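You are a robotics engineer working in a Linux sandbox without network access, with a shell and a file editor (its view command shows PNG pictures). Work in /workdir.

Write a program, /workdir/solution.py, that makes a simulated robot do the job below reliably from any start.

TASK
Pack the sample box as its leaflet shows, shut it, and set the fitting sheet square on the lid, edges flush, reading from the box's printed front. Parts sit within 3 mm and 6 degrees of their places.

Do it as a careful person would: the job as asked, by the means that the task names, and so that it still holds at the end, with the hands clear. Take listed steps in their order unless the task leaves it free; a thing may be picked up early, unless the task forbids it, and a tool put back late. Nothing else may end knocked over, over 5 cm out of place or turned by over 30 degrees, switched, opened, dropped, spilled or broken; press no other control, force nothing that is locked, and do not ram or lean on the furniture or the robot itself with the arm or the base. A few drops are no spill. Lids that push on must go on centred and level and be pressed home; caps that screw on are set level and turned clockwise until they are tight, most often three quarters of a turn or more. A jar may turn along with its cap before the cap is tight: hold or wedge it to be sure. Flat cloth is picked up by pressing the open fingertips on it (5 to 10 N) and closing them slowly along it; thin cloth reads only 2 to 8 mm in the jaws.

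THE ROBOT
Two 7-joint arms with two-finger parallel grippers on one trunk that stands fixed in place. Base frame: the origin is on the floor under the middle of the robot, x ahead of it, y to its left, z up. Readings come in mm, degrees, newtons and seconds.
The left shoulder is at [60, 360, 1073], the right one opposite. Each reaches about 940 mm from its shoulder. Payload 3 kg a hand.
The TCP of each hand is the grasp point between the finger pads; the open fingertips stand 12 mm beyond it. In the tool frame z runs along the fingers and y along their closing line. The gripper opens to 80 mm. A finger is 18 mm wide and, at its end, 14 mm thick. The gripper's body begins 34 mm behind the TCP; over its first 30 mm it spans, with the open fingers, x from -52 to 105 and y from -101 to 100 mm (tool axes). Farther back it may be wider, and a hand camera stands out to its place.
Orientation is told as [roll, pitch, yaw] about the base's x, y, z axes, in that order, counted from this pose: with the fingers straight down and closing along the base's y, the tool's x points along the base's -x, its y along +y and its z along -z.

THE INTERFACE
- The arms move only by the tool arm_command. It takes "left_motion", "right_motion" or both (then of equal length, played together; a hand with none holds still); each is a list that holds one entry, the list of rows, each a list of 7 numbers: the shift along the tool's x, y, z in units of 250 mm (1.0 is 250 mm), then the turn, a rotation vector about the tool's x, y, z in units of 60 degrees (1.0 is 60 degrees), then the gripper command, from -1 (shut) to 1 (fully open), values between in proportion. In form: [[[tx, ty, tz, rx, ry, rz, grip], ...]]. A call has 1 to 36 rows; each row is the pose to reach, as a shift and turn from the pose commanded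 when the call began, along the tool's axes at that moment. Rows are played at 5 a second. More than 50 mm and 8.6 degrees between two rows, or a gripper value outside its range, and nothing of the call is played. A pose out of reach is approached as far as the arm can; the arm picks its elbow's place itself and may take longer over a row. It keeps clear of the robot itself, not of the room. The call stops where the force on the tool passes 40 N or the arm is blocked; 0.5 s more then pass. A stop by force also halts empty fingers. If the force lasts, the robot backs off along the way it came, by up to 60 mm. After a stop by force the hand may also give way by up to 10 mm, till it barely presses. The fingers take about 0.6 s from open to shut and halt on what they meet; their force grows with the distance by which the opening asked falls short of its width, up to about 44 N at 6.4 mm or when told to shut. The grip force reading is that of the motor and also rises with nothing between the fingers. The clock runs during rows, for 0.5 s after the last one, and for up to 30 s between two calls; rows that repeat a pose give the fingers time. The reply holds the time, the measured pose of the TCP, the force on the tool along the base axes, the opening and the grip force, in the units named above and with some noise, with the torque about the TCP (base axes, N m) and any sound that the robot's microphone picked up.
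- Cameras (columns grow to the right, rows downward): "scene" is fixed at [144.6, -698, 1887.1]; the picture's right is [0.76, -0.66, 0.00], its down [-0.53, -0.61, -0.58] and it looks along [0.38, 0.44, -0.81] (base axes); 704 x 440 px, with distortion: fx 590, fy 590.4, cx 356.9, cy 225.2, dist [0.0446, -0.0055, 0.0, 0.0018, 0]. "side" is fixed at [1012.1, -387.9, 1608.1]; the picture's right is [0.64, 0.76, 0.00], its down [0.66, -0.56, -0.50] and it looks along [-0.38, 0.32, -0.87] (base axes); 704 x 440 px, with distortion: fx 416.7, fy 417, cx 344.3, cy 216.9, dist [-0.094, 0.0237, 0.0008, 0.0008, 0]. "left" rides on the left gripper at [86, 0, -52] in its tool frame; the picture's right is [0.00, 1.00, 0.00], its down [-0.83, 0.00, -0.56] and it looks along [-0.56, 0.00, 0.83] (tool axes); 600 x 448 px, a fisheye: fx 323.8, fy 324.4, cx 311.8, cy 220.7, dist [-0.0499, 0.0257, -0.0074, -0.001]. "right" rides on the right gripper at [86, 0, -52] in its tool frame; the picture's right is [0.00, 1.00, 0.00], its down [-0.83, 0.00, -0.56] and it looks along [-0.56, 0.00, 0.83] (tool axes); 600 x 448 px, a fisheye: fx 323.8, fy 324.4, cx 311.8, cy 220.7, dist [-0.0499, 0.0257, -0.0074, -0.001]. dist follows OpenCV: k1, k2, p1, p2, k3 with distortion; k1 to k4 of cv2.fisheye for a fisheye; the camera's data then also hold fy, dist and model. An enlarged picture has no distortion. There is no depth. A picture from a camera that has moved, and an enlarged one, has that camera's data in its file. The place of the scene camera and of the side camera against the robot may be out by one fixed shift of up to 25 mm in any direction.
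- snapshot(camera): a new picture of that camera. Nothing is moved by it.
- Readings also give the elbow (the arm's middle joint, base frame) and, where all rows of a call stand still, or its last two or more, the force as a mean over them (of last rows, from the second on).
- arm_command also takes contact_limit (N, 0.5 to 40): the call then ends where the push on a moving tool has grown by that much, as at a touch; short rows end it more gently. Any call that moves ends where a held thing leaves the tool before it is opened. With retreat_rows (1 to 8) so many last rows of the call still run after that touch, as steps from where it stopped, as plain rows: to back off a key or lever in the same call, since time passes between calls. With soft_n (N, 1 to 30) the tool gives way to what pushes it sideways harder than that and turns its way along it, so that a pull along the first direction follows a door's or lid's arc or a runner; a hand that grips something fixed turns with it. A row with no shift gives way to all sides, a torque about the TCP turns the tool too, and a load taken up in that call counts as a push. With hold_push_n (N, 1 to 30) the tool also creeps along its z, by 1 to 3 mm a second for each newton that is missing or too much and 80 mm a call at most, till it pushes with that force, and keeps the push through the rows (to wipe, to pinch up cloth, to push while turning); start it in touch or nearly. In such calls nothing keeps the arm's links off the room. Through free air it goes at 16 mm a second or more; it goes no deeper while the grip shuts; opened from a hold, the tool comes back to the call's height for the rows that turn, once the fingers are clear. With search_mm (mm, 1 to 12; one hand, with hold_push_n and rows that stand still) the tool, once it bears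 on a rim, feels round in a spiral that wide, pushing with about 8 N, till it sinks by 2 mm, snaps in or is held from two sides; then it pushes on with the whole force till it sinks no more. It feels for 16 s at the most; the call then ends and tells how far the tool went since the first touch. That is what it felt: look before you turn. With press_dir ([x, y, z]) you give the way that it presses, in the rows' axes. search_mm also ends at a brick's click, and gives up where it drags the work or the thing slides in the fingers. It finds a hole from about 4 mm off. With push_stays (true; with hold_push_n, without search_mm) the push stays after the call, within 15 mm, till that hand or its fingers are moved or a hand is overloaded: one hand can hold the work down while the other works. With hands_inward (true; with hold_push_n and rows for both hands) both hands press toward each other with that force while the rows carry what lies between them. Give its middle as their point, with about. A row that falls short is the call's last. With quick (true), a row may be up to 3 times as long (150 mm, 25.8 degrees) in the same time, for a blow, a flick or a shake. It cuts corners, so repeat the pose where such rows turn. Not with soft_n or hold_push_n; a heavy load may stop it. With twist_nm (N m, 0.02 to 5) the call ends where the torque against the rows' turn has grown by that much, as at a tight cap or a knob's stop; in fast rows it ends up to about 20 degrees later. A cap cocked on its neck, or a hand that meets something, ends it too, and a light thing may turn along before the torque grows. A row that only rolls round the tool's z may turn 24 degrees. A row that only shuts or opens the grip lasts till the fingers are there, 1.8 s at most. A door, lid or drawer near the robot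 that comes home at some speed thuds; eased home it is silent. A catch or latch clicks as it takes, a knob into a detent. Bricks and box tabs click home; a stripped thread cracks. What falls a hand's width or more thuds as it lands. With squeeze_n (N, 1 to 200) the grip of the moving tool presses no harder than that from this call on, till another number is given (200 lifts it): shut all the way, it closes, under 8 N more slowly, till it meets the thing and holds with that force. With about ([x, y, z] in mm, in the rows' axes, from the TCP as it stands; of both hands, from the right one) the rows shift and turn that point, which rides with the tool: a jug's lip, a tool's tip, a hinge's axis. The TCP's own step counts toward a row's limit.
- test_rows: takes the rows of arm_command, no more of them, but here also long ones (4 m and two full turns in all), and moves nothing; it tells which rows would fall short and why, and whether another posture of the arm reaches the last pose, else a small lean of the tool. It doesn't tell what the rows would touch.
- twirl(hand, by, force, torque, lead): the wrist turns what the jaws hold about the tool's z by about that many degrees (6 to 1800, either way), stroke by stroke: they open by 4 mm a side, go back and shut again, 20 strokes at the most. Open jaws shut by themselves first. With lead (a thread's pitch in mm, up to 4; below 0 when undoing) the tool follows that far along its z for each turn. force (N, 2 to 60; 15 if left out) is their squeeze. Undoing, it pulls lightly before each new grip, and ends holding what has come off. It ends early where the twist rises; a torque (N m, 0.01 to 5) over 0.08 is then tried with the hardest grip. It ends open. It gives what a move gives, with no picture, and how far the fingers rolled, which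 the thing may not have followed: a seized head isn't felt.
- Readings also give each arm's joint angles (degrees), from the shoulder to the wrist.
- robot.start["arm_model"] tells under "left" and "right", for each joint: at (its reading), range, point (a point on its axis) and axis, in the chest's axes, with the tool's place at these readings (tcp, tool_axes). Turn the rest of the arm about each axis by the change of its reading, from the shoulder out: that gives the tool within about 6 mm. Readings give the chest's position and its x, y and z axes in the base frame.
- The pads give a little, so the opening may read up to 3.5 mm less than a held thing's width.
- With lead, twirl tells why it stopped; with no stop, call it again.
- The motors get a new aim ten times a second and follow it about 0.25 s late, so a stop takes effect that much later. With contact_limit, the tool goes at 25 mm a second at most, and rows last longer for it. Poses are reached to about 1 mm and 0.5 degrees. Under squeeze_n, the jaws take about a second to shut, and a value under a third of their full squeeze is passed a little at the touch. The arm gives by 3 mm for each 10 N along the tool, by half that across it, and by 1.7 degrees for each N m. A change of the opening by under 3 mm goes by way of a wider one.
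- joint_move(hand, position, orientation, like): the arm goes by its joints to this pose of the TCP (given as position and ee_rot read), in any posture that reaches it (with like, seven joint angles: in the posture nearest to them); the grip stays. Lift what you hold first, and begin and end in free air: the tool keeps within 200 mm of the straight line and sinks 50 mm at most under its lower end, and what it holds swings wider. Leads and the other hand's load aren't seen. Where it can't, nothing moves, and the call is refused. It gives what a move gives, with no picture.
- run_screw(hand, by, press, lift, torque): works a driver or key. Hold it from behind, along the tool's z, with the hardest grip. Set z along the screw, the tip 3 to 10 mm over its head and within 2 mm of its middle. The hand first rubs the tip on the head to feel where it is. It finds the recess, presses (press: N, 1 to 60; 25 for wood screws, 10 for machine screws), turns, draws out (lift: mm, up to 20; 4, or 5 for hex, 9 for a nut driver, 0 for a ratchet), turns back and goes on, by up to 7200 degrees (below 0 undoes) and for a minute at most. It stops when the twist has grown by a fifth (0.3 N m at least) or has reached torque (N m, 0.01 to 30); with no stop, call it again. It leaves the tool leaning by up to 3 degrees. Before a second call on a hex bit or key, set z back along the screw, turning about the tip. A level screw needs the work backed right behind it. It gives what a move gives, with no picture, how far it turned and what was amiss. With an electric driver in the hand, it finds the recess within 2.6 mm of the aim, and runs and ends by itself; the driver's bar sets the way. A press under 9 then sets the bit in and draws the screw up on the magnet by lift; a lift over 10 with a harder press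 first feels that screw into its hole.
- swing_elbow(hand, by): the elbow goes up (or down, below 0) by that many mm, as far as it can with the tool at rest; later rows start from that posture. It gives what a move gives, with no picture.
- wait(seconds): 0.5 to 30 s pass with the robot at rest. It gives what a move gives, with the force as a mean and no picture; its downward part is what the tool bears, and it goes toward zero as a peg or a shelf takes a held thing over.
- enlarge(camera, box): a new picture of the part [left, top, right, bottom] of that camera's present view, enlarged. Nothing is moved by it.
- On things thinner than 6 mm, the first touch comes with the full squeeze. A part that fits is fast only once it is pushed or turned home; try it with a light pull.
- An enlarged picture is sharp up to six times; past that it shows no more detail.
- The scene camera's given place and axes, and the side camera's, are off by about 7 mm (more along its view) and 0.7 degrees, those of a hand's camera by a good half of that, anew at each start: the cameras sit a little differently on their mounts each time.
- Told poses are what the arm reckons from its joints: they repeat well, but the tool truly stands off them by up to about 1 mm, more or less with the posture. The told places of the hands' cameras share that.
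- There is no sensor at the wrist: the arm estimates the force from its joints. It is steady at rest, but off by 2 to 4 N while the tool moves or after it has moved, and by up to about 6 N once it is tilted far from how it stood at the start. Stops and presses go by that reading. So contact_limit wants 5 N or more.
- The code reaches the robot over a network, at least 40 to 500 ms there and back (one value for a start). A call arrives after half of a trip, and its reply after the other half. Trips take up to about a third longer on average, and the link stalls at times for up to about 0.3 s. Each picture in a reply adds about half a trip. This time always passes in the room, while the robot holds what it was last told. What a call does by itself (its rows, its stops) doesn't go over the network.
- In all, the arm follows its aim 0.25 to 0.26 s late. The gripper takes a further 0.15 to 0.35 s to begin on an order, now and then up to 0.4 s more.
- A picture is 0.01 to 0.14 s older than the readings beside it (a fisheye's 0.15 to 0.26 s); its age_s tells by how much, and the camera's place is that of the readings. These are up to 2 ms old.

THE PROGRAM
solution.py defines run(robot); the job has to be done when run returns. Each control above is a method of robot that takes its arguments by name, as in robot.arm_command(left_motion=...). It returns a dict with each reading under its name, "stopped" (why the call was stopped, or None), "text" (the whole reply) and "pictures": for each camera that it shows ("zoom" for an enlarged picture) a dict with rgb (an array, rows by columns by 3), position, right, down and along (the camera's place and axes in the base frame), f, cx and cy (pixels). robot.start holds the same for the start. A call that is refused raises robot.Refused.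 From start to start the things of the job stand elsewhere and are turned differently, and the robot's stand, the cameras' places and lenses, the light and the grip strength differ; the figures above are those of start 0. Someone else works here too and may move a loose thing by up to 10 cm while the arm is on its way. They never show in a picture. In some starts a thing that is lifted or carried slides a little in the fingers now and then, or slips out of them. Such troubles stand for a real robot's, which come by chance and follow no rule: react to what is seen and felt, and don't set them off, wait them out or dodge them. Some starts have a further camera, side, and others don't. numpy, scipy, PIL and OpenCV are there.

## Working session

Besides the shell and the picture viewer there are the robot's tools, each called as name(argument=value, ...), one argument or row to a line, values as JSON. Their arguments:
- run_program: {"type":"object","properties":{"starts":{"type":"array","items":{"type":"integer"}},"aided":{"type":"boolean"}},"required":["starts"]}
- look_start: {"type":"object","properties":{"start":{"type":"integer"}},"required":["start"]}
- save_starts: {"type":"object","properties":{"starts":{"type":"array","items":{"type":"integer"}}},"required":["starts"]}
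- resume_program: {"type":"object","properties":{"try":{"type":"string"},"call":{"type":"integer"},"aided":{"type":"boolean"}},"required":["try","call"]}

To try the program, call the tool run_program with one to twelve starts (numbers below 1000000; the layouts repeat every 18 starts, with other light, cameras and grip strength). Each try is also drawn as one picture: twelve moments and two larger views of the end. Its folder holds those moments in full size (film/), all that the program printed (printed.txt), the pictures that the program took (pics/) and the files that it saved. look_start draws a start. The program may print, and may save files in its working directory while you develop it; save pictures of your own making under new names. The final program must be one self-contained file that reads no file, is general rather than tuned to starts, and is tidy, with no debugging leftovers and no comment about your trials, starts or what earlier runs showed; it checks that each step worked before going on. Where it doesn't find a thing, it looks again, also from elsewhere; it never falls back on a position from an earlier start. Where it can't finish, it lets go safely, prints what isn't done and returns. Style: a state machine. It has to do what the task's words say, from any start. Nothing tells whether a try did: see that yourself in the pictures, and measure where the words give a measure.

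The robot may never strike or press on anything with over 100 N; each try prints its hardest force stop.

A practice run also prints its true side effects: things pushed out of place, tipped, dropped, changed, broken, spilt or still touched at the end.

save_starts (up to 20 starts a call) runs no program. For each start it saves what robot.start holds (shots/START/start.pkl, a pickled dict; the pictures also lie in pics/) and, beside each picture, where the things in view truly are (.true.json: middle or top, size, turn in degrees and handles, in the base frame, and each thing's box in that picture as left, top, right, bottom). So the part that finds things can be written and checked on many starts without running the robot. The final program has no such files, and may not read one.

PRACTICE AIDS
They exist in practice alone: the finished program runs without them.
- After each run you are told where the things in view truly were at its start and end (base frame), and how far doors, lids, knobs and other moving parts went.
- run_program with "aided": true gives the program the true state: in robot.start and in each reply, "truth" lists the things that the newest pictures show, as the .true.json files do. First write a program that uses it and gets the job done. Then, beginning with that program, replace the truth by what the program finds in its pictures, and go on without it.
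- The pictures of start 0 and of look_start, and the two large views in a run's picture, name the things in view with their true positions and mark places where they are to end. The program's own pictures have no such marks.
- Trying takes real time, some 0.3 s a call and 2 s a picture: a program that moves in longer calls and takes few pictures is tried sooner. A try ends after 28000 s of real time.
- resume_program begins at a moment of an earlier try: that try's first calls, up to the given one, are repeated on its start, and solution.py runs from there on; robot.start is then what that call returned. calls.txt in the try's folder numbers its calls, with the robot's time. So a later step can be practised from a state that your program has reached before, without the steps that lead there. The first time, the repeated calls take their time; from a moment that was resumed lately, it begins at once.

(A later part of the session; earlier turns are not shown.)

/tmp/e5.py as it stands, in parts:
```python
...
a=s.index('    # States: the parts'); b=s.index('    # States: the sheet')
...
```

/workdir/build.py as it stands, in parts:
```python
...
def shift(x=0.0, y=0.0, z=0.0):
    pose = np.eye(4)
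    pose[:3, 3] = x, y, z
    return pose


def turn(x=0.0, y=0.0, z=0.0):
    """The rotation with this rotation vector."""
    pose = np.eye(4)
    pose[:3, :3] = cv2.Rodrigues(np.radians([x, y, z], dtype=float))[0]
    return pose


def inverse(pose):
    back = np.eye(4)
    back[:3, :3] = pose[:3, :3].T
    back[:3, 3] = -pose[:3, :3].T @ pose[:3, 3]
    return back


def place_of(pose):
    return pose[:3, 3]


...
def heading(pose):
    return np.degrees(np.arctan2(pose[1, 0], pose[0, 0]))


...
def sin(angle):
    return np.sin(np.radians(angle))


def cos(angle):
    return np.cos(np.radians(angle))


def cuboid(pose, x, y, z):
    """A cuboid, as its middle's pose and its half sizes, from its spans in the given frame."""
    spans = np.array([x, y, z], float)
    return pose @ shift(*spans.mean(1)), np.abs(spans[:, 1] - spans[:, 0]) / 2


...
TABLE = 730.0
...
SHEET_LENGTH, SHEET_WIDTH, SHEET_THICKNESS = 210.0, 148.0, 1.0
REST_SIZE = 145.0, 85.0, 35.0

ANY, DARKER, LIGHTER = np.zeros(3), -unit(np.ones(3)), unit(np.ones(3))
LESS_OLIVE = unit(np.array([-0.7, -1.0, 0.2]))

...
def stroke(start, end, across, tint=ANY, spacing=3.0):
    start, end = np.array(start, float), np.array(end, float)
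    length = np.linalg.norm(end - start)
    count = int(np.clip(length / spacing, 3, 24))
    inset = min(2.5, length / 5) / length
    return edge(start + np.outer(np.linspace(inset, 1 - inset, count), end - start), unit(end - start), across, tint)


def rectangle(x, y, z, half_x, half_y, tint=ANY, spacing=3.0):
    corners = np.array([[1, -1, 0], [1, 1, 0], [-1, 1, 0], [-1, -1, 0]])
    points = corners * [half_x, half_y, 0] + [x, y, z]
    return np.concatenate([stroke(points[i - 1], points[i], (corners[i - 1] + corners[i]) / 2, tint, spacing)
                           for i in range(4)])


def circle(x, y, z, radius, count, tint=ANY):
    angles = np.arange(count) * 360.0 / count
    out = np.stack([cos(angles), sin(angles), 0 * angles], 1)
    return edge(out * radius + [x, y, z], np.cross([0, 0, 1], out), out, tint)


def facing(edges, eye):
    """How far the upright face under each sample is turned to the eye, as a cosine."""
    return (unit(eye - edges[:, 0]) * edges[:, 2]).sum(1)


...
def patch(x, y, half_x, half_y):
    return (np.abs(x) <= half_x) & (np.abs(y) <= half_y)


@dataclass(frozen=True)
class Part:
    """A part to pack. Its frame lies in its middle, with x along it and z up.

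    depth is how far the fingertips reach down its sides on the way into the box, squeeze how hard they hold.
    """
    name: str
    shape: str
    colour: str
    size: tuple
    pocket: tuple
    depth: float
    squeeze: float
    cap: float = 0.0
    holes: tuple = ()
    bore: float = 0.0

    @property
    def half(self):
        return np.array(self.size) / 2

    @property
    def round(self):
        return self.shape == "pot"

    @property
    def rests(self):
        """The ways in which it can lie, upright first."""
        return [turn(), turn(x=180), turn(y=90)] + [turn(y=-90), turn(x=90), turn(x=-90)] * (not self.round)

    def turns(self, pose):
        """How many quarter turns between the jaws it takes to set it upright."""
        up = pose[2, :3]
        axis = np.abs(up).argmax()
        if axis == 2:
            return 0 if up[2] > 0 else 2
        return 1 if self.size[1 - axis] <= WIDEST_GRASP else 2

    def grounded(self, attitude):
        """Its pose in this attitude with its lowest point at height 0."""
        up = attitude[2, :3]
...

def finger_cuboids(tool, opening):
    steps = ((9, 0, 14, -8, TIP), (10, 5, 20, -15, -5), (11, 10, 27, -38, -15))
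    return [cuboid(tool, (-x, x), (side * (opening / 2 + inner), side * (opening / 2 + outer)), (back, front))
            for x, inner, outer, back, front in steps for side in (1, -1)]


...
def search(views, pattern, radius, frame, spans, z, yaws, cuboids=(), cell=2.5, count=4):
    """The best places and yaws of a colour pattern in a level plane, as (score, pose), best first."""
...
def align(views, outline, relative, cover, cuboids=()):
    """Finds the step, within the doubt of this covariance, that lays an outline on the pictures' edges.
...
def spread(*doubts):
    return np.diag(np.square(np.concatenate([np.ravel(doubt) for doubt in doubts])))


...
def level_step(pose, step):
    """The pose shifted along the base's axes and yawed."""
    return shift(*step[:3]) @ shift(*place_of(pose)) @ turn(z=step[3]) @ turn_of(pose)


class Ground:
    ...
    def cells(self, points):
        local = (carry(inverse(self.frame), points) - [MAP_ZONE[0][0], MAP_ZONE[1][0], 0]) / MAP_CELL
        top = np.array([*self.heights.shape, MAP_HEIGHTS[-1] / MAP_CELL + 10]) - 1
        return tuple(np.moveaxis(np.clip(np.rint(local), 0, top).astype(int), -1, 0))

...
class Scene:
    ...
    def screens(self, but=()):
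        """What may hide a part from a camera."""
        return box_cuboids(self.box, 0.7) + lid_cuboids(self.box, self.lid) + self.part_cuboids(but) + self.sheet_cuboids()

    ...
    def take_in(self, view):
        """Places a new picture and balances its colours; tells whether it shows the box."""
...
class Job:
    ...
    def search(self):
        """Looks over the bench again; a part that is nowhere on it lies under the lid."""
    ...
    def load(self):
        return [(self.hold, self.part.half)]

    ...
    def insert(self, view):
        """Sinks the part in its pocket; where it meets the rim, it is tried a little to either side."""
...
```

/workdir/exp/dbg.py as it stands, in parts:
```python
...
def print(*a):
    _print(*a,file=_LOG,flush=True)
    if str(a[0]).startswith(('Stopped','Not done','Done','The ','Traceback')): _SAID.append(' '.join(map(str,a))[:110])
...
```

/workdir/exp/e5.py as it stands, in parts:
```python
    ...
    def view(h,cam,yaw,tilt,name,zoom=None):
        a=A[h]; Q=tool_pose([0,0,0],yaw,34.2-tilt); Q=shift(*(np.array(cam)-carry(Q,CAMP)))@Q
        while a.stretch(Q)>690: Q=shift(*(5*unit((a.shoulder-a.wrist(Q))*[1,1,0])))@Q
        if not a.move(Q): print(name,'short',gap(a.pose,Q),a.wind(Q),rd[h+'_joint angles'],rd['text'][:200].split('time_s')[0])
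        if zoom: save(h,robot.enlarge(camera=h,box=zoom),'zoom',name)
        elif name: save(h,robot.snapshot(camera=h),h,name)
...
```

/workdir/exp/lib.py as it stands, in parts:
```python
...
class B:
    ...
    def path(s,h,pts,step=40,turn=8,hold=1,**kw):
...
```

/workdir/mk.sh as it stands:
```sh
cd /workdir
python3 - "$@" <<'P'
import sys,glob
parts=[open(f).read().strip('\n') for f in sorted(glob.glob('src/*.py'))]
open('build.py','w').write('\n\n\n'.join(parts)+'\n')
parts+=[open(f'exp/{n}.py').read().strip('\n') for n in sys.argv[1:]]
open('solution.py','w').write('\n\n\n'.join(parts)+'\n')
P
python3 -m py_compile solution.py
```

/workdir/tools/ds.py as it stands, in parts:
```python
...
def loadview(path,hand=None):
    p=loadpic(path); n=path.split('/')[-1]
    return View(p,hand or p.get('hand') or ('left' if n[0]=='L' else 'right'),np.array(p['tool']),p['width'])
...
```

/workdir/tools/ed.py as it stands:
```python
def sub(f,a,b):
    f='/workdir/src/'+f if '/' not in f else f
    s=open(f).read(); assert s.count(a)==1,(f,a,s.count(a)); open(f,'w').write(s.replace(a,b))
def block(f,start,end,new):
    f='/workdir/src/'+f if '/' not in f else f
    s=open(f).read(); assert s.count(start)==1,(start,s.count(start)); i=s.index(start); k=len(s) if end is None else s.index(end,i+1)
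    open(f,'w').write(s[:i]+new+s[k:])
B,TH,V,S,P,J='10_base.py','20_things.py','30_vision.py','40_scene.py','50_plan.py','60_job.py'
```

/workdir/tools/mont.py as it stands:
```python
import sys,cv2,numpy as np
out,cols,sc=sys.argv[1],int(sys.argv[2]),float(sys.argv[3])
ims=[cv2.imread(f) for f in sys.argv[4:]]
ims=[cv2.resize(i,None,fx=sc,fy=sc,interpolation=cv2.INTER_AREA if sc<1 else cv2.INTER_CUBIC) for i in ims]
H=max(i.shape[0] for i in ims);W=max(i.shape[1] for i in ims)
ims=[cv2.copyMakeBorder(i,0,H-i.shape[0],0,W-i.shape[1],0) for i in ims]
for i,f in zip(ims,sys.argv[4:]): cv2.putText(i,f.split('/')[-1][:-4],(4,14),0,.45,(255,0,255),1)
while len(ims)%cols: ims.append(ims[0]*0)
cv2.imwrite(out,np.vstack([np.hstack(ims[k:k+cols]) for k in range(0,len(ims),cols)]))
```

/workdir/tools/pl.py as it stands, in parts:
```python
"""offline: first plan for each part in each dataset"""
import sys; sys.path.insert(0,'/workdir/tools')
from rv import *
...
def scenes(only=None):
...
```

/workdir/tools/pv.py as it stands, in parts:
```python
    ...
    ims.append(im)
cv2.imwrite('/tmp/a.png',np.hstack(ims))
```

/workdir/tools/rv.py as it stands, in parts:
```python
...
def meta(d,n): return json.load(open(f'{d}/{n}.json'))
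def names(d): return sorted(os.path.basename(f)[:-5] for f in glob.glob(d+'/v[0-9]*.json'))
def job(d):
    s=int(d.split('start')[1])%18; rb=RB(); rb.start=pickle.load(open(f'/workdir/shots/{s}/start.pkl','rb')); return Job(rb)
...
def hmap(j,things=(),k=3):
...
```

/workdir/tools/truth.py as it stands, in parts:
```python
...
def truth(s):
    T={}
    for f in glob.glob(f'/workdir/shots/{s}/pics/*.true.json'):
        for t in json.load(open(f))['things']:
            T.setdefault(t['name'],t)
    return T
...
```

```bash
cd /workdir; for s in 3 12 14; do echo == $s; grep -A60 -m1 'inspect' runs/025_start$s/log.txt | grep -v pocket | cut -c1-130; done; echo; grep -A40 -m1 'pick medium' runs/025_start4/log.txt | cut -c1-150
```

```text
== 3
#309 t=590 inspect 
#312 t=599 shut_lid 
  #322 heard click
   v326 lid 0.0 -0.0
#326 t=632 press_lid 
  #328 STOP stopped in row 8 (left hand): the force on the tool changed by as much as was asked; the commanded pose now lies on th
  #328 short left [7.07 0.26] joints [-0.1, 44.9, 41.6, 110.0, -44.2, 42.2, 65.0] F [1.0, 0.8, 1.6] w 0.0
   v332 lid -0.1 -0.0
#332 t=643 locate_sheet 
   v336 sheet [-219.22  158.74  -25.47] [ 0.    0.   89.93]
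#336 t=648 scoop_sheet 
   v341 no box
   v341 sheet [-219.77  159.52  -25.47] [ 0.    0.   90.01]
#353 t=676 lay_sheet 
#363 t=701 locate_sheet 
   v366 no box
   v368 no box
   v368 sheet [1.98 0.93 0.41] [  0.    0.  179.5]
#368 t=712 square_sheet 
   v370 no box
   v370 sheet [1.65 1.45 0.62] [ 0.    0.   -0.41]
  #372 STOP stopped in row 8 (left hand): the force on the tool changed by as much as was asked; the commanded pose now lies on th
  #372 short left [2.97 0.13] joints [83.5, 59.4, -54.6, 98.1, 58.2, 55.6, 2.5] F [0.2, -0.1, 0.9] w 80.0
#376 t=726 square_sheet 
   v379 no box
   v379 sheet [0.81 0.62 0.4 ] [ 0.    0.   -0.16]
  #381 STOP stopped in row 8 (left hand): the force on the tool changed by as much as was asked; the commanded pose now lies on th
  #381 short left [3.08 0.1 ] joints [83.6, 59.3, -54.6, 98.4, 58.4, 55.4, 2.5] F [0.3, -0.9, 0.8] w 80.0
#385 t=739 square_sheet 
   v388 no box
   v388 sheet [1.03 0.46 0.52] [ 0.    0.   -0.32]
  #390 STOP stopped in row 7 (left hand): the force on the tool changed by as much as was asked; the commanded pose now lies on th
  #390 short left [3.13 0.22] joints [83.7, 59.6, -54.9, 98.2, 58.4, 55.6, 2.5] F [1.3, 0.0, 0.3] w 80.0
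#394 t=753 square_sheet 
   v397 sheet [ 0.89 -0.13 -0.29] [ 0.    0.   -0.29]
  #399 STOP stopped in row 8 (left hand): the force on the tool changed by as much as was asked; the commanded pose now lies on th
  #399 short left [3.08 0.22] joints [83.6, 59.2, -54.5, 98.5, 58.2, 55.1, 2.3] F [0.0, 0.5, 0.0] w 80.0
#403 t=766 square_sheet 
   v406 no box
   v406 sheet [0.98 0.44 0.22] [ 0.    0.   -0.14]
  #408 STOP stopped in row 8 (left hand): the force on the tool changed by as much as was asked; the commanded pose now lies on th
  #408 short left [2.78 0.02] joints [83.4, 59.2, -54.4, 98.3, 58.1, 55.4, 2.5] F [0.6, 0.5, 0.1] w 80.0
#412 t=780 square_sheet 
   v415 no box
   v415 sheet [0.49 0.95 0.43] [ 0.    0.   -0.12]
  #417 STOP stopped in row 8 (left hand): the force on the tool changed by as much as was asked; the commanded pose now lies on th
  #417 short left [2.91 0.12] joints [83.5, 59.3, -54.5, 98.3, 58.2, 55.4, 2.5] F [0.0, 0.7, 0.9] w 80.0
#421 t=794 square_sheet 
   v424 no box
   v424 sheet [0.86 0.95 0.54] [ 0.    0.   -0.14]
  #426 STOP stopped in row 8 (left hand): the force on the tool changed by as much as was asked; the commanded pose now lies on th
  #426 short left [3.2 0.3] joints [83.3, 59.0, -54.0, 98.3, 57.7, 55.0, 2.3] F [0.5, 1.3, 0.6] w 80.0
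#430 t=807 square_sheet 
   v433 sheet [ 0.33 -0.07 -0.45] [ 0.    0.   -0.09]
== 12
#200 t=335 inspect 
#203 t=343 shut_lid 
  #213 heard click
   v217 lid -0.0 -0.0
#217 t=379 press_lid 
  #219 STOP stopped in row 8 (left hand): the force on the tool changed by as much as was asked; the commanded pose now lies on th
  #219 short left [6.84 0.14] joints [-6.9, 36.6, 32.3, 117.5, -33.5, 35.1, 46.9] F [-0.7, 0.7, 0.8] w 0.0
   v223 lid -0.1 -0.0
#223 t=390 locate_sheet 
   v227 sheet [-249.88   65.79  -25.22] [ 0.    0.   99.88]
#227 t=394 scoop_sheet 
   v232 no box
   v232 sheet [-250.15   65.79  -25.2 ] [ 0.    0.   99.85]
#244 t=424 lay_sheet 
#254 t=452 locate_sheet 
   v257 no box
   v259 no box
   v259 sheet None
   v259 sheet [1.81 1.85 0.35] [  -0.     -0.   -179.93]
#259 t=463 square_sheet 
   v261 no box
   v261 sheet [1.92 1.99 0.52] [0.   0.   0.04]
  #263 STOP stopped in row 8 (left hand): the force on the tool changed by as much as was asked; the commanded pose now lies on th
  #263 short left [2.42 0.19] joints [47.2, 39.9, -23.6, 107.1, 24.5, 38.1, 7.3] F [-0.7, 0.0, 0.3] w 79.6
#267 t=478 square_sheet 
   v270 no box
   v270 sheet [0.82 0.25 0.26] [0.  0.  0.1]
  #272 STOP stopped in row 8 (left hand): the force on the tool changed by as much as was asked; the commanded pose now lies on th
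  #272 short left [2.29 0.04] joints [48.5, 40.1, -25.0, 107.4, 26.1, 38.2, 5.9] F [-0.8, -0.1, 0.1] w 79.6
#276 t=491 square_sheet 
   v279 no box
   v279 sheet [0.62 0.68 0.39] [0.   0.   0.12]
  #281 STOP stopped in row 8 (left hand): the force on the tool changed by as much as was asked; the commanded pose now lies on th
  #281 short left [2.23 0.4 ] joints [50.1, 40.6, -26.7, 107.3, 27.9, 38.3, 5.2] F [-0.8, -0.2, -0.3] w 79.6
#285 t=505 square_sheet 
   v288 no box
   v288 sheet [0.87 0.66 0.48] [0.   0.   0.08]
  #290 STOP stopped in row 8 (left hand): the force on the tool changed by as much as was asked; the commanded pose now lies on th
  #290 short left [2.5 0.2] joints [50.9, 41.1, -27.7, 106.8, 28.8, 39.4, 4.4] F [-0.1, -0.5, -0.7] w 79.6
#294 t=519 square_sheet 
   v297 no box
   v297 sheet [0.82 0.42 0.47] [0.   0.   0.12]
  #299 STOP stopped in row 7 (left hand): the force on the tool changed by as much as was asked; the commanded pose now lies on th
  #299 short left [2.49 0.19] joints [51.9, 41.3, -28.6, 107.0, 29.9, 39.4, 4.0] F [-0.9, 0.1, 0.4] w 79.6
#303 t=533 square_sheet 
   v306 no box
   v306 sheet [0.31 0.36 0.38] [0.   0.   0.08]
Done.
calls 308 time 540.5 cpu 39
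== 14
#283 t=440 inspect 
#286 t=448 shut_lid 
  #296 heard click
   v300 lid 0.0 -0.0
#300 t=479 press_lid 
  #302 STOP stopped in row 8 (left hand): the force on the tool changed by as much as was asked; the commanded pose now lies on th
  #302 short left [6.91 0.23] joints [-7.6, 37.6, 44.8, 124.9, -46.9, 36.3, 72.0] F [0.0, -0.8, 1.3] w 0.0
   v306 lid -0.0 -0.0
#306 t=489 locate_sheet 
   v310 sheet [-182.46   84.22  -25.58] [  -0.     -0.   -106.01]
#310 t=493 scoop_sheet 
   v315 no box
   v315 sheet [-182.87   84.74  -26.67] [ 0.    0.   74.12]
  #321 short left [8.19 4.8 ] joints [-71.9, 76.4, 64.7, 143.4, -163.7, 48.2, 2.7] F [0.3, -1.0, -2.1] w 69.8
  #322 short left [17.21 11.8 ] joints [-72.2, 77.2, 64.9, 143.4, -163.5, 48.4, 1.7] F [0.4, -1.7, -2.4] w 55.7
  #323 short left [23.71 17.8 ] joints [-72.2, 77.1, 64.9, 143.4, -163.5, 48.4, 1.8] F [0.6, -1.9, -2.6] w 39.8
  #324 short left [23.41 18.2 ] joints [-72.4, 77.2, 65.1, 143.6, -164.1, 48.5, 2.1] F [0.5, -2.7, -2.5] w 19.7
  #325 short left [23.21 17.1 ] joints [-72.4, 77.2, 65.1, 143.6, -164.2, 48.6, 2.1] F [0.5, -2.7, -2.3] w 7.9
  #326 short left [19.74 16.  ] joints [-72.9, 77.7, 65.1, 143.7, -165.8, 48.5, 2.8] F [2.9, -2.9, 2.4] w 6.0
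#327 t=520 lay_sheet 
#337 t=543 locate_sheet 
   v340 no box
   v342 no box
   v342 sheet [-15.56  -2.92   0.26] [  0.     0.   179.71]
#342 t=554 square_sheet 
   v344 no box
   v344 sheet [-16.64  -2.11   0.12] [ 0.    0.   -0.18]
  #346 STOP stopped in row 9 (left hand): the force on the tool changed by as much as was asked; the commanded pose now lies on th
  #346 short left [2.66 0.33] joints [-13.0, 44.6, 48.8, 117.5, -51.9, 42.2, 69.9] F [-0.3, -0.8, -0.1] w 79.7
#350 t=567 square_sheet 
   v353 no box
   v353 sheet [-3.6  -0.21  0.25] [ 0.    0.   -0.16]
#359 t=580 square_sheet 
   v362 no box
   v362 sheet [-0.02  0.47  0.08] [ 0.    0.   -0.06]
Done.
calls 364 time 587.3 cpu 75

#125 t=254 pick medium block r
#128 t=257 close_on  44 [-0.  0. -0.] jaws 66.0 out [0. 0. 1.]
  #135 STOP stopped in row 6 (right hand): the held thing left the tool; the commanded pose is now the measured one
  #135 short right [0.42 0.32] joints [-25.5, 25.5, 37.0, 142.1, -42.9, 22.6, 5.1] F [1.8, -0.5, 0.0] w 0.0
#135 t=268 dropped 
The medium block slipped out of the fingers.
#136 t=269 search medium block r
   find medium block [ -84. -167.   12.] v139
#139 t=273 pick medium block r
#142 t=277 close_on  44 [-0. -0. -0.] jaws 66.0 out [0. 0. 1.]
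   v150 no box
   v150 held w 49.7 d [-0.25  0.23 -0.2 ] [ 0.04 -0.04 -0.06] 
#150 t=286 pack medium block r
  #151 STOP stopped in row 15 (right hand): the held thing left the tool; the commanded pose is now the measured one
  #151 short right [79.54 59.9 ] joints [-37.1, 43.1, 60.8, 126.6, -57.2, 45.6, -53.8] F [1.1, -1.7, -1.1] w 0.0
#151 t=291 withdraw 
#151 t=291 dropped 
The medium block slipped out of the fingers.
#152 t=292 search medium block r
   find medium block [ -52. -118.   12.] v155
#155 t=298 search medium block r
   find medium block [ -52. -118.   12.] v157
#157 t=310 search medium block r
   find medium block [ -52. -118.   12.] v159
#159 t=323 search medium block r
   find medium block [ -52. -118.   12.] v161
#161 t=335 search medium block r
Stopped: could not find the medium block where a hand can take it
Not done: pack the medium block, pack the large block, pack the white pot, pack the orange pack, pack the yellow pot, shut the lid, set the sheet on t
calls 162 time 348.6 cpu 101
```

```bash
cd /workdir; cat > tools/hv2.py <<'E'
import sys; sys.path.insert(0,'/workdir/tools')
from pl import *
ims=[]
for s,j in sorted(scenes(list(map(int,sys.argv[1:]))),key=lambda x:x[0]):
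    T={}
    for f in glob.glob(f'/workdir/shots/{s}/pics/*.true.json'):
        z=json.load(open(f))
        for t in (z if isinstance(z,list) else z.get('things',[])): T[t['name']]=t
    TT=[dict(size=np.array(t['size']),centre=t['centre'],yaw=t['yaw']) for t in T.values() if 'size' in t and 'centre' in t]
    im,H=hmap(j,TT,3); cv2.putText(im,str(s),(5,20),0,0.7,(255,255,255),2); ims.append(im)
    g=j.scene.ground
    print(s,{n[:6]:(int(t['centre'][2]+t['size'][2]/2-730),int(H[g.cells(np.array(t['centre']))[:2]])) for n,t in T.items() if 'head' in n or 'tool block' in n or 'post' in n})
while len(ims)%2: ims.append(ims[0]*0)
cv2.imwrite('/tmp/a.png',np.vstack([np.hstack(ims[i:i+2]) for i in range(0,len(ims),2)]))
E
python3 - <<'E'
import json,glob
for f in glob.glob('/workdir/shots/7/pics/*side*.true.json')+glob.glob('/workdir/shots/7/pics/*scene*.true.json'):
    z=json.load(open(f)); 
    for t in (z if isinstance(z,list) else z.get('things',[])):
        if any(k in t['name'] for k in ('head','tool','leaf','post')): print({k:v for k,v in t.items() if k!='box'})
    break
E
rm -f /tmp/a.png; python3 tools/hv2.py 1 4 7 9 11 13
```

```text
{'name': 'blue camera head', 'centre': [572.0, -438.0, 779.0], 'size': [40.0, 40.0, 74.0], 'yaw': -90.0, 'tilt': 0, 'foot_top_z': [742.0, 816.0]}
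{'name': 'green magnet head', 'centre': [634.0, -438.0, 781.0], 'size': [40.0, 40.0, 70.0], 'yaw': -90.0, 'tilt': 0, 'foot_top_z': [746.0, 816.0]}
{'name': 'red probe head', 'centre': [696.0, -438.0, 775.0], 'size': [40.0, 40.0, 81.0], 'yaw': -90.0, 'tilt': 0, 'foot_top_z': [735.0, 816.0]}
{'name': 'tool block', 'centre': [665.0, -438.0, 763.0], 'size': [54.0, 250.0, 66.0], 'yaw': -90.0, 'tilt': 0, 'foot_top_z': [730.0, 796.0]}
{'name': 'dock post', 'centre': [645.0, -528.0, 775.0], 'size': [32.0, 44.0, 90.0], 'yaw': -94.0, 'tilt': 0, 'foot_top_z': [730.0, 820.0]}
1 {'blue c': (86, 96), 'green ': (86, 96), 'red pr': (85, 90), 'tool b': (66, 96), 'dock p': (90, 0)}
4 {'blue c': (86, 96), 'green ': (86, 84), 'red pr': (85, 108), 'tool b': (66, 96), 'yellow': (86, 102)}
7 {'blue c': (86, 66), 'green ': (86, 102), 'red pr': (85, 102), 'tool b': (66, 102), 'dock p': (90, 0)}
9 {'green ': (86, 72), 'red pr': (85, 84), 'blue c': (86, 78), 'yellow': (86, 66), 'tool b': (66, 60)}
11 {'blue c': (86, 54), 'green ': (86, 102)}
13 {'blue c': (86, 102), 'green ': (86, 102), 'red pr': (85, 108), 'tool b': (66, 102), 'yellow': (86, 66)}
```

View /tmp/a.png

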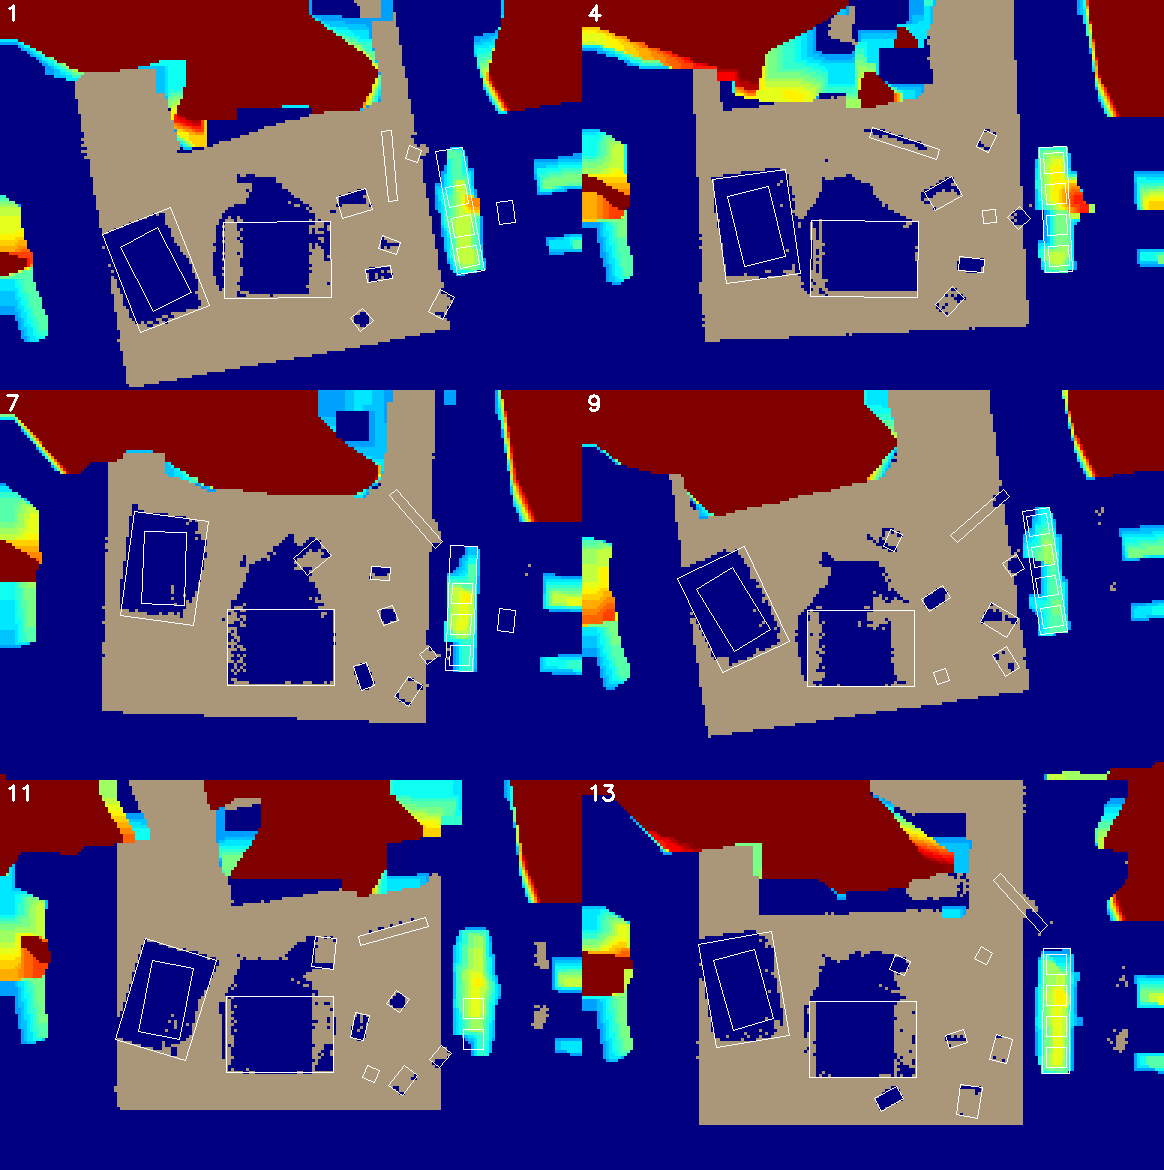

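```bash
cd /workdir; rm -f /tmp/a.png; ls runs/025_start13/v0[012]*.png | tr '\n' ' '; python3 tools/mont.py /tmp/a.png 3 0.8 $(ls runs/025_start13/v0[012]*.png | head -12)
```

```text
runs/025_start13/v003.png runs/025_start13/v005.png runs/025_start13/v007.png runs/025_start13/v009.png runs/025_start13/v011.png runs/025_start13/v013.png runs/025_start13/v015.png runs/025_start13/v017.png runs/025_start13/v020.png runs/025_start13/v022.png runs/025_start13/v024.png runs/025_start13/v026.png runs/025_start13/v029.png 
```

View /tmp/a.png

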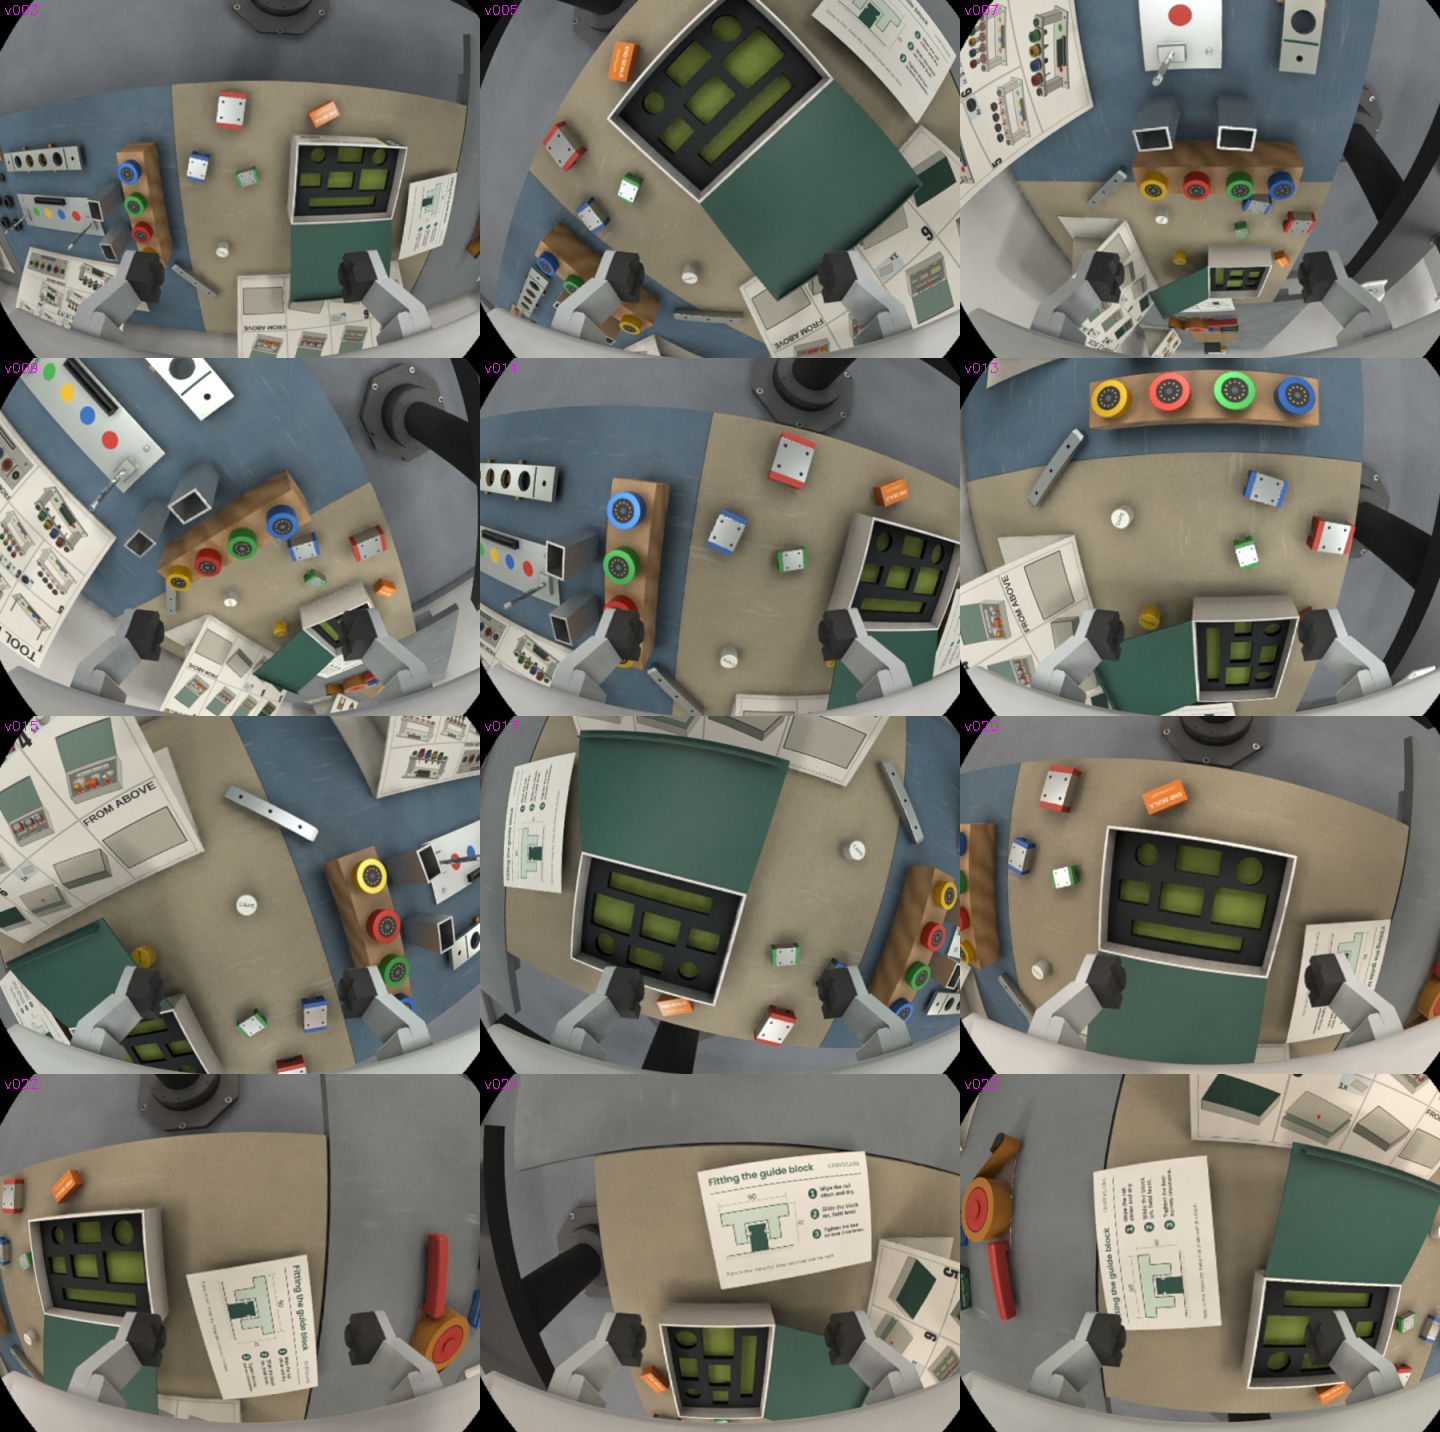

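```bash
cd /workdir; python3 - <<'E'
import json,glob,collections
for s in range(18):
    T={}
    for f in glob.glob(f'/workdir/shots/{s}/pics/*.true.json'):
        z=json.load(open(f))
        for t in (z if isinstance(z,list) else z.get('things',[])): T[t['name']]=t
    for d in glob.glob(f'/workdir/runs/025_start{s}'):
        for f in sorted(glob.glob(d+'/v0[012]*.json')):
            for t in json.load(open(f))['truth'] or []: T.setdefault(t['name'],t)
    if s==13: print(list(T))
    print(s,[(n[:14],t['centre'],t['size'],t['yaw']) for n,t in T.items() if any(k in n for k in ('leaf','card','guide','stand','tool block'))])
E
cat tools/ds.py | head -40
```

```text
0 [('tool block', [665.0, -438.0, 763.0], [54.0, 250.0, 66.0], -90.0)]
1 [('tool block', [715.0, -288.0, 763.0], [54.0, 250.0, 66.0], -90.0), ('sample box lea', [1039.0, 37.0, 863.0], [420.0, 193.0, 265.0], -85.0)]
2 [('tool block', [665.0, -388.0, 763.0], [54.0, 250.0, 66.0], -90.0)]
3 [('tool block', [665.0, -438.0, 763.0], [54.0, 250.0, 66.0], -90.0), ('sample box lea', [1000.0, -144.0, 863.0], [420.0, 193.0, 265.0], -90.0)]
4 [('tool block', [665.0, -438.0, 763.0], [54.0, 250.0, 66.0], -90.0), ('sample box lea', [1003.0, 9.0, 863.0], [420.0, 193.0, 265.0], -85.0)]
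5 [('tool block', [665.0, -488.0, 763.0], [54.0, 250.0, 66.0], -90.0), ('sample box lea', [1006.0, -85.0, 863.0], [420.0, 193.0, 265.0], -91.0)]
6 [('tool block', [665.0, -438.0, 763.0], [54.0, 250.0, 66.0], -90.0)]
7 [('tool block', [665.0, -438.0, 763.0], [54.0, 250.0, 66.0], -90.0), ('sample box lea', [999.0, -57.0, 863.0], [420.0, 193.0, 265.0], -92.0)]
8 [('tool block', [665.0, -438.0, 763.0], [54.0, 250.0, 66.0], -90.0)]
9 [('tool block', [665.0, -338.0, 763.0], [54.0, 250.0, 66.0], -90.0), ('sample box lea', [1002.0, 139.0, 863.0], [420.0, 193.0, 265.0], -85.0)]
10 [('tool block', [665.0, -438.0, 763.0], [54.0, 250.0, 66.0], -90.0), ('sample box lea', [1013.0, -46.0, 863.0], [420.0, 193.0, 265.0], -92.0), ('tool dock leaf', [954.0, -748.0, 863.0], [420.0, 193.0, 265.0], -90.0)]
11 [('sample box lea', [1062.0, -198.0, 863.0], [420.0, 193.0, 265.0], -81.0), ('tool block', [765.0, -488.0, 763.0], [54.0, 250.0, 66.0], -90.0)]
12 [('tool block', [665.0, -288.0, 763.0], [54.0, 250.0, 66.0], -90.0), ('sample box lea', [968.0, 109.0, 863.0], [420.0, 193.0, 265.0], -94.0)]
['white sample box', 'sample rail', 'large show block', 'medium show block', 'small show block', 'yellow grease pot', 'white cap pot', 'orange seal pack', 'fitting sheet', 'blue camera head', 'green magnet head', 'red probe head', 'sample box lid', 'tool block', 'sheet rest', 'yellow nozzle head', 'sample box leaflet', 'dock post', 'red tape gun']
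13 [('tool block', [665.0, -338.0, 763.0], [54.0, 250.0, 66.0], -90.0), ('sample box lea', [954.0, 50.0, 863.0], [420.0, 193.0, 265.0], -88.0)]
14 [('tool block', [665.0, -438.0, 763.0], [54.0, 250.0, 66.0], -90.0), ('sample box lea', [985.0, -28.0, 863.0], [420.0, 193.0, 265.0], -93.0)]
15 [('tool block', [715.0, -338.0, 763.0], [54.0, 250.0, 66.0], -90.0), ('sample box lea', [1040.0, 110.0, 863.0], [420.0, 193.0, 265.0], -94.0)]
16 [('tool block', [665.0, -388.0, 763.0], [54.0, 250.0, 66.0], -90.0)]
17 [('tool block', [665.0, -288.0, 763.0], [54.0, 250.0, 66.0], -90.0)]
import sys; sys.path[:0]=['/workdir','/workdir/tools']
import json,glob,time,cv2,numpy as np
from build import *
from cam import loadpic
NAMES=dict(zip(['sample rail','small show block','medium show block','large show block','white cap pot','orange seal pack','yellow grease pot'],PARTS))
TN={p:n for n,p in NAMES.items()}
SETS=sorted(glob.glob('/workdir/runs/009_start*'),key=lambda d:int(d.split('start')[1]))
def loadview(path,hand=None):
    p=loadpic(path); n=path.split('/')[-1]
    return View(p,hand or p.get('hand') or ('left' if n[0]=='L' else 'right'),np.array(p['tool']),p['width'])
def T(d): return json.load(open(d+'/T.json'))
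def truepose(t,part=None):
    return shift(*t['centre'][:2],TABLE+part.half[2])@turn(z=t['yaw'])
def truebox(T):
    t=T['white sample box']; return shift(*t['centre'][:2],TABLE)@turn(z=t['yaw']+90)
def draw(view,items,scale=2,img=None,cuboids=()):
    im=cv2.resize(view.rgb[:,:,::-1].clip(0,255).astype(np.uint8),None,fx=scale,fy=scale,interpolation=cv2.INTER_CUBIC) if img is None else img
    for pose,outline,col in items:
        e=outline(carry(inverse(pose),view.eye)); P=carry(pose,e[:,0]); P=P[view.sees(P,cuboids)]
        for u in (view.pixels(P)+.5)*scale-.5: cv2.circle(im,(int(u[0]*16),int(u[1]*16)),16,col,-1,cv2.LINE_AA,4)
    return im
```

```bash
cd /workdir; python3 - <<'E'
import sys; sys.path.insert(0,'tools')
from ed import *
sub(TH,'def finger_cuboids','''@dataclass(frozen=True)
class Fixture:
    """A thing that stands near the work: its colours in a plane, where to look for it, its edges and the room that it takes."""
    pattern: callable
    height: float
    zone: tuple
    outline: callable
    cuboids: callable
    footprint: tuple


def rack_pattern(x, y):
    rings = {colour: np.abs(np.hypot(x - at, y) - 16) < 3.5 for colour, at in RACK_HEADS.items()}
    return {colour: (ring, np.abs(np.hypot(x - RACK_HEADS[colour], y) - 16) > 8) for colour, ring in rings.items()}


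def rack_outline(eye):
    top = rectangle(0, 0, 66, 125, 27, spacing=6.0)
    return np.concatenate([top[facing(top, eye) > 0]] + [circle(at, 0, 86, 20, 20) for at in RACK_HEADS.values()])


def rack_cuboids(pose):
    """The wooden block, the tool heads in it, and the posts of the dock behind it."""
    return [cuboid(pose, (-125, 125), (-27, 27), (0, 66)), cuboid(pose, (-110, 110), (-19, 19), (0, 86)),
            cuboid(pose, (-125, 150), (-190, -60), (0, 92))]


def leaflet_pattern(x, y):
    paper, around = patch(x - 14, y, 12, 205), patch(x, y, 26, 245) & ~patch(x - 30, y, 34, 222)
    return {"steel": (paper, around), "bench": (around, paper)}


def leaflet_outline(_):
    sides = [stroke((0, side * 210, 0), (100 * sin(LEAFLET_LEAN), side * 210, 100 * cos(LEAFLET_LEAN)), (0, side, 0), DARKER)
             for side in (1, -1)]
    return np.concatenate(sides + [stroke((0, y, 0), (0, y + 140, 0), (-1, 0, 0), DARKER) for y in (-210, -70, 70)])


def leaflet_cuboids(pose):
    return [cuboid(pose @ turn(y=LEAFLET_LEAN), (0, 150), (-212, 212), (0, 283))]


FIXTURES = (Fixture(rack_pattern, 86.0, ((-260, 400), (-640, -200)), rack_outline, rack_cuboids, ((-190, 190), (-190, 90))),
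            Fixture(leaflet_pattern, 0.0, ((100, 480), (-460, 460)), leaflet_outline, leaflet_cuboids, ((-90, 190), (-290, 290))))


def finger_cuboids''')
sub(TH,"REST_SIZE = 145.0, 85.0, 35.0\n","REST_SIZE = 145.0, 85.0, 35.0\nLEAFLET_LEAN = 20.0\nRACK_HEADS = {\"blue\": -93, \"green\": -31, \"red\": 31, \"yellow\": 93}\n")
E
sh mk.sh dbg
cat > tools/fx.py <<'E'
import sys; sys.path.insert(0,'/workdir/tools')
from rv import *
for d in sorted(glob.glob('/workdir/runs/025_start*'))[int(sys.argv[1])::2]:
    j=job(d); sc=j.scene; views=[]; T={}
    for n in names(d)[:12]:
        v=loadview(f'{d}/{n}'); v.name=n; v.shows_box=sc.take_in(v); T.update({t['name']:t for t in meta(d,n)['truth']})
        if len(views)<2 or n not in names(d)[2:4]: views.append(v)
    out=[]
    for F,n in zip(FIXTURES,('tool block','sample box leaflet')):
        t0=time.time(); t=T[n]; true=shift(*t['centre'][:2],TABLE)@turn(z=t['yaw']+90)@shift(-96.5*(F.height==0))
        R=search(views,F.pattern,130 if F.height else 250,sc.box,F.zone,F.height,range(-30,31,3),sc.screens(),cell=4.0,count=1)
        score,pose=R[0]; pose=pose@shift(z=-F.height); p0=pose
        fit=align(views,F.outline,lambda view,step: inverse(view.pose)@level_step(pose,step),spread(6,6,0.3,2),sc.screens())
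        pose=level_step(pose,fit.step); e=inverse(true)@pose
        out.append(f'{score:.2f} first {place_of(inverse(true)@p0)[:2].round()} fit {place_of(e).round(1)} {heading(e):.1f} n{fit.matched} {fit.share:.2f} {time.time()-t0:.1f}s')
    print(d[-2:],' | '.join(out),flush=True)
E
python3 tools/fx.py 0 & python3 tools/fx.py 1; wait
```

```text
10 0.68 first [-2.  0.] fit [-0.3  1.2  0.3] 0.1 n392 0.87 0.8s | 0.89 first [3. 1.] fit [3.9 0.9 0.2] -0.4 n318 0.67 0.6s
t1 0.75 first [-1.  2.] fit [-0.5  1.5 -0.2] -0.4 n449 0.77 0.7s | 0.89 first [ 6. -4.] fit [ 2.2 -0.8  0. ] 0.1 n350 0.66 0.9s
11 0.77 first [-1. -0.] fit [-0.4  1.1  0.1] -0.1 n394 0.85 0.7s | 0.89 first [5. 0.] fit [1.6 0.7 0.7] 0.5 n374 0.71 0.6s
12 0.74 first [-2. -1.] fit [-0.9  0.2  0.1] -0.3 n355 0.76 0.7s | 0.91 first [ 5. -1.] fit [ 2.5 -1.1  0.8] 0.1 n318 0.65 0.5s
13 0.86 first [-2.  3.] fit [-0.8  1.  -0.2] -0.1 n390 0.82 0.9s | 0.67 first [ 6. -2.] fit [2.1 0.2 0.4] -0.4 n306 0.62 0.5s
14 0.83 first [-1.  3.] fit [-2.  -0.1 -0.6] -0.1 n384 0.86 0.6s | 0.68 first [ 8. -2.] fit [ 2.9 -0.4  0.3] -0.2 n372 0.85 0.6s
15 0.82 first [-2. -0.] fit [-0.8  0.2 -0. ] -0.1 n398 0.96 0.8s | 0.92 first [ 3. -1.] fit [1.9 0.4 0.5] 0.1 n317 0.79 0.5s
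t3 0.81 first [-1.  1.] fit [-0.4 -0.1 -0. ] 0.0 n400 0.86 0.6s | 0.91 first [ 5. 17.] fit [ 2.6 -1.5  0.2] 0.1 n382 0.83 0.6s
t5 0.78 first [-1.  1.] fit [-0.   0.6 -0. ] -0.1 n397 0.79 0.6s | 0.92 first [7. 4.] fit [3.3 1.1 0.4] -0.3 n331 0.75 0.6s
t4 0.82 first [-0.  4.] fit [-0.5  1.  -0.5] -0.1 n435 0.83 0.6s | 0.95 first [5. 3.] fit [3.3 1.9 0. ] -0.5 n294 0.75 0.5s
t9 0.77 first [-0. -2.] fit [-1.7  0.4 -0.2] -0.3 n477 0.85 0.9s | 0.79 first [ 6. -1.] fit [3.2 2.2 0. ] -0.4 n302 0.70 0.5s
t7 0.78 first [-3.  2.] fit [-0.6  0.2  0. ] -0.0 n434 0.87 0.7s | 0.81 first [4. 4.] fit [ 1.9 -0.6  0.6] 0.0 n355 0.87 0.4s
```

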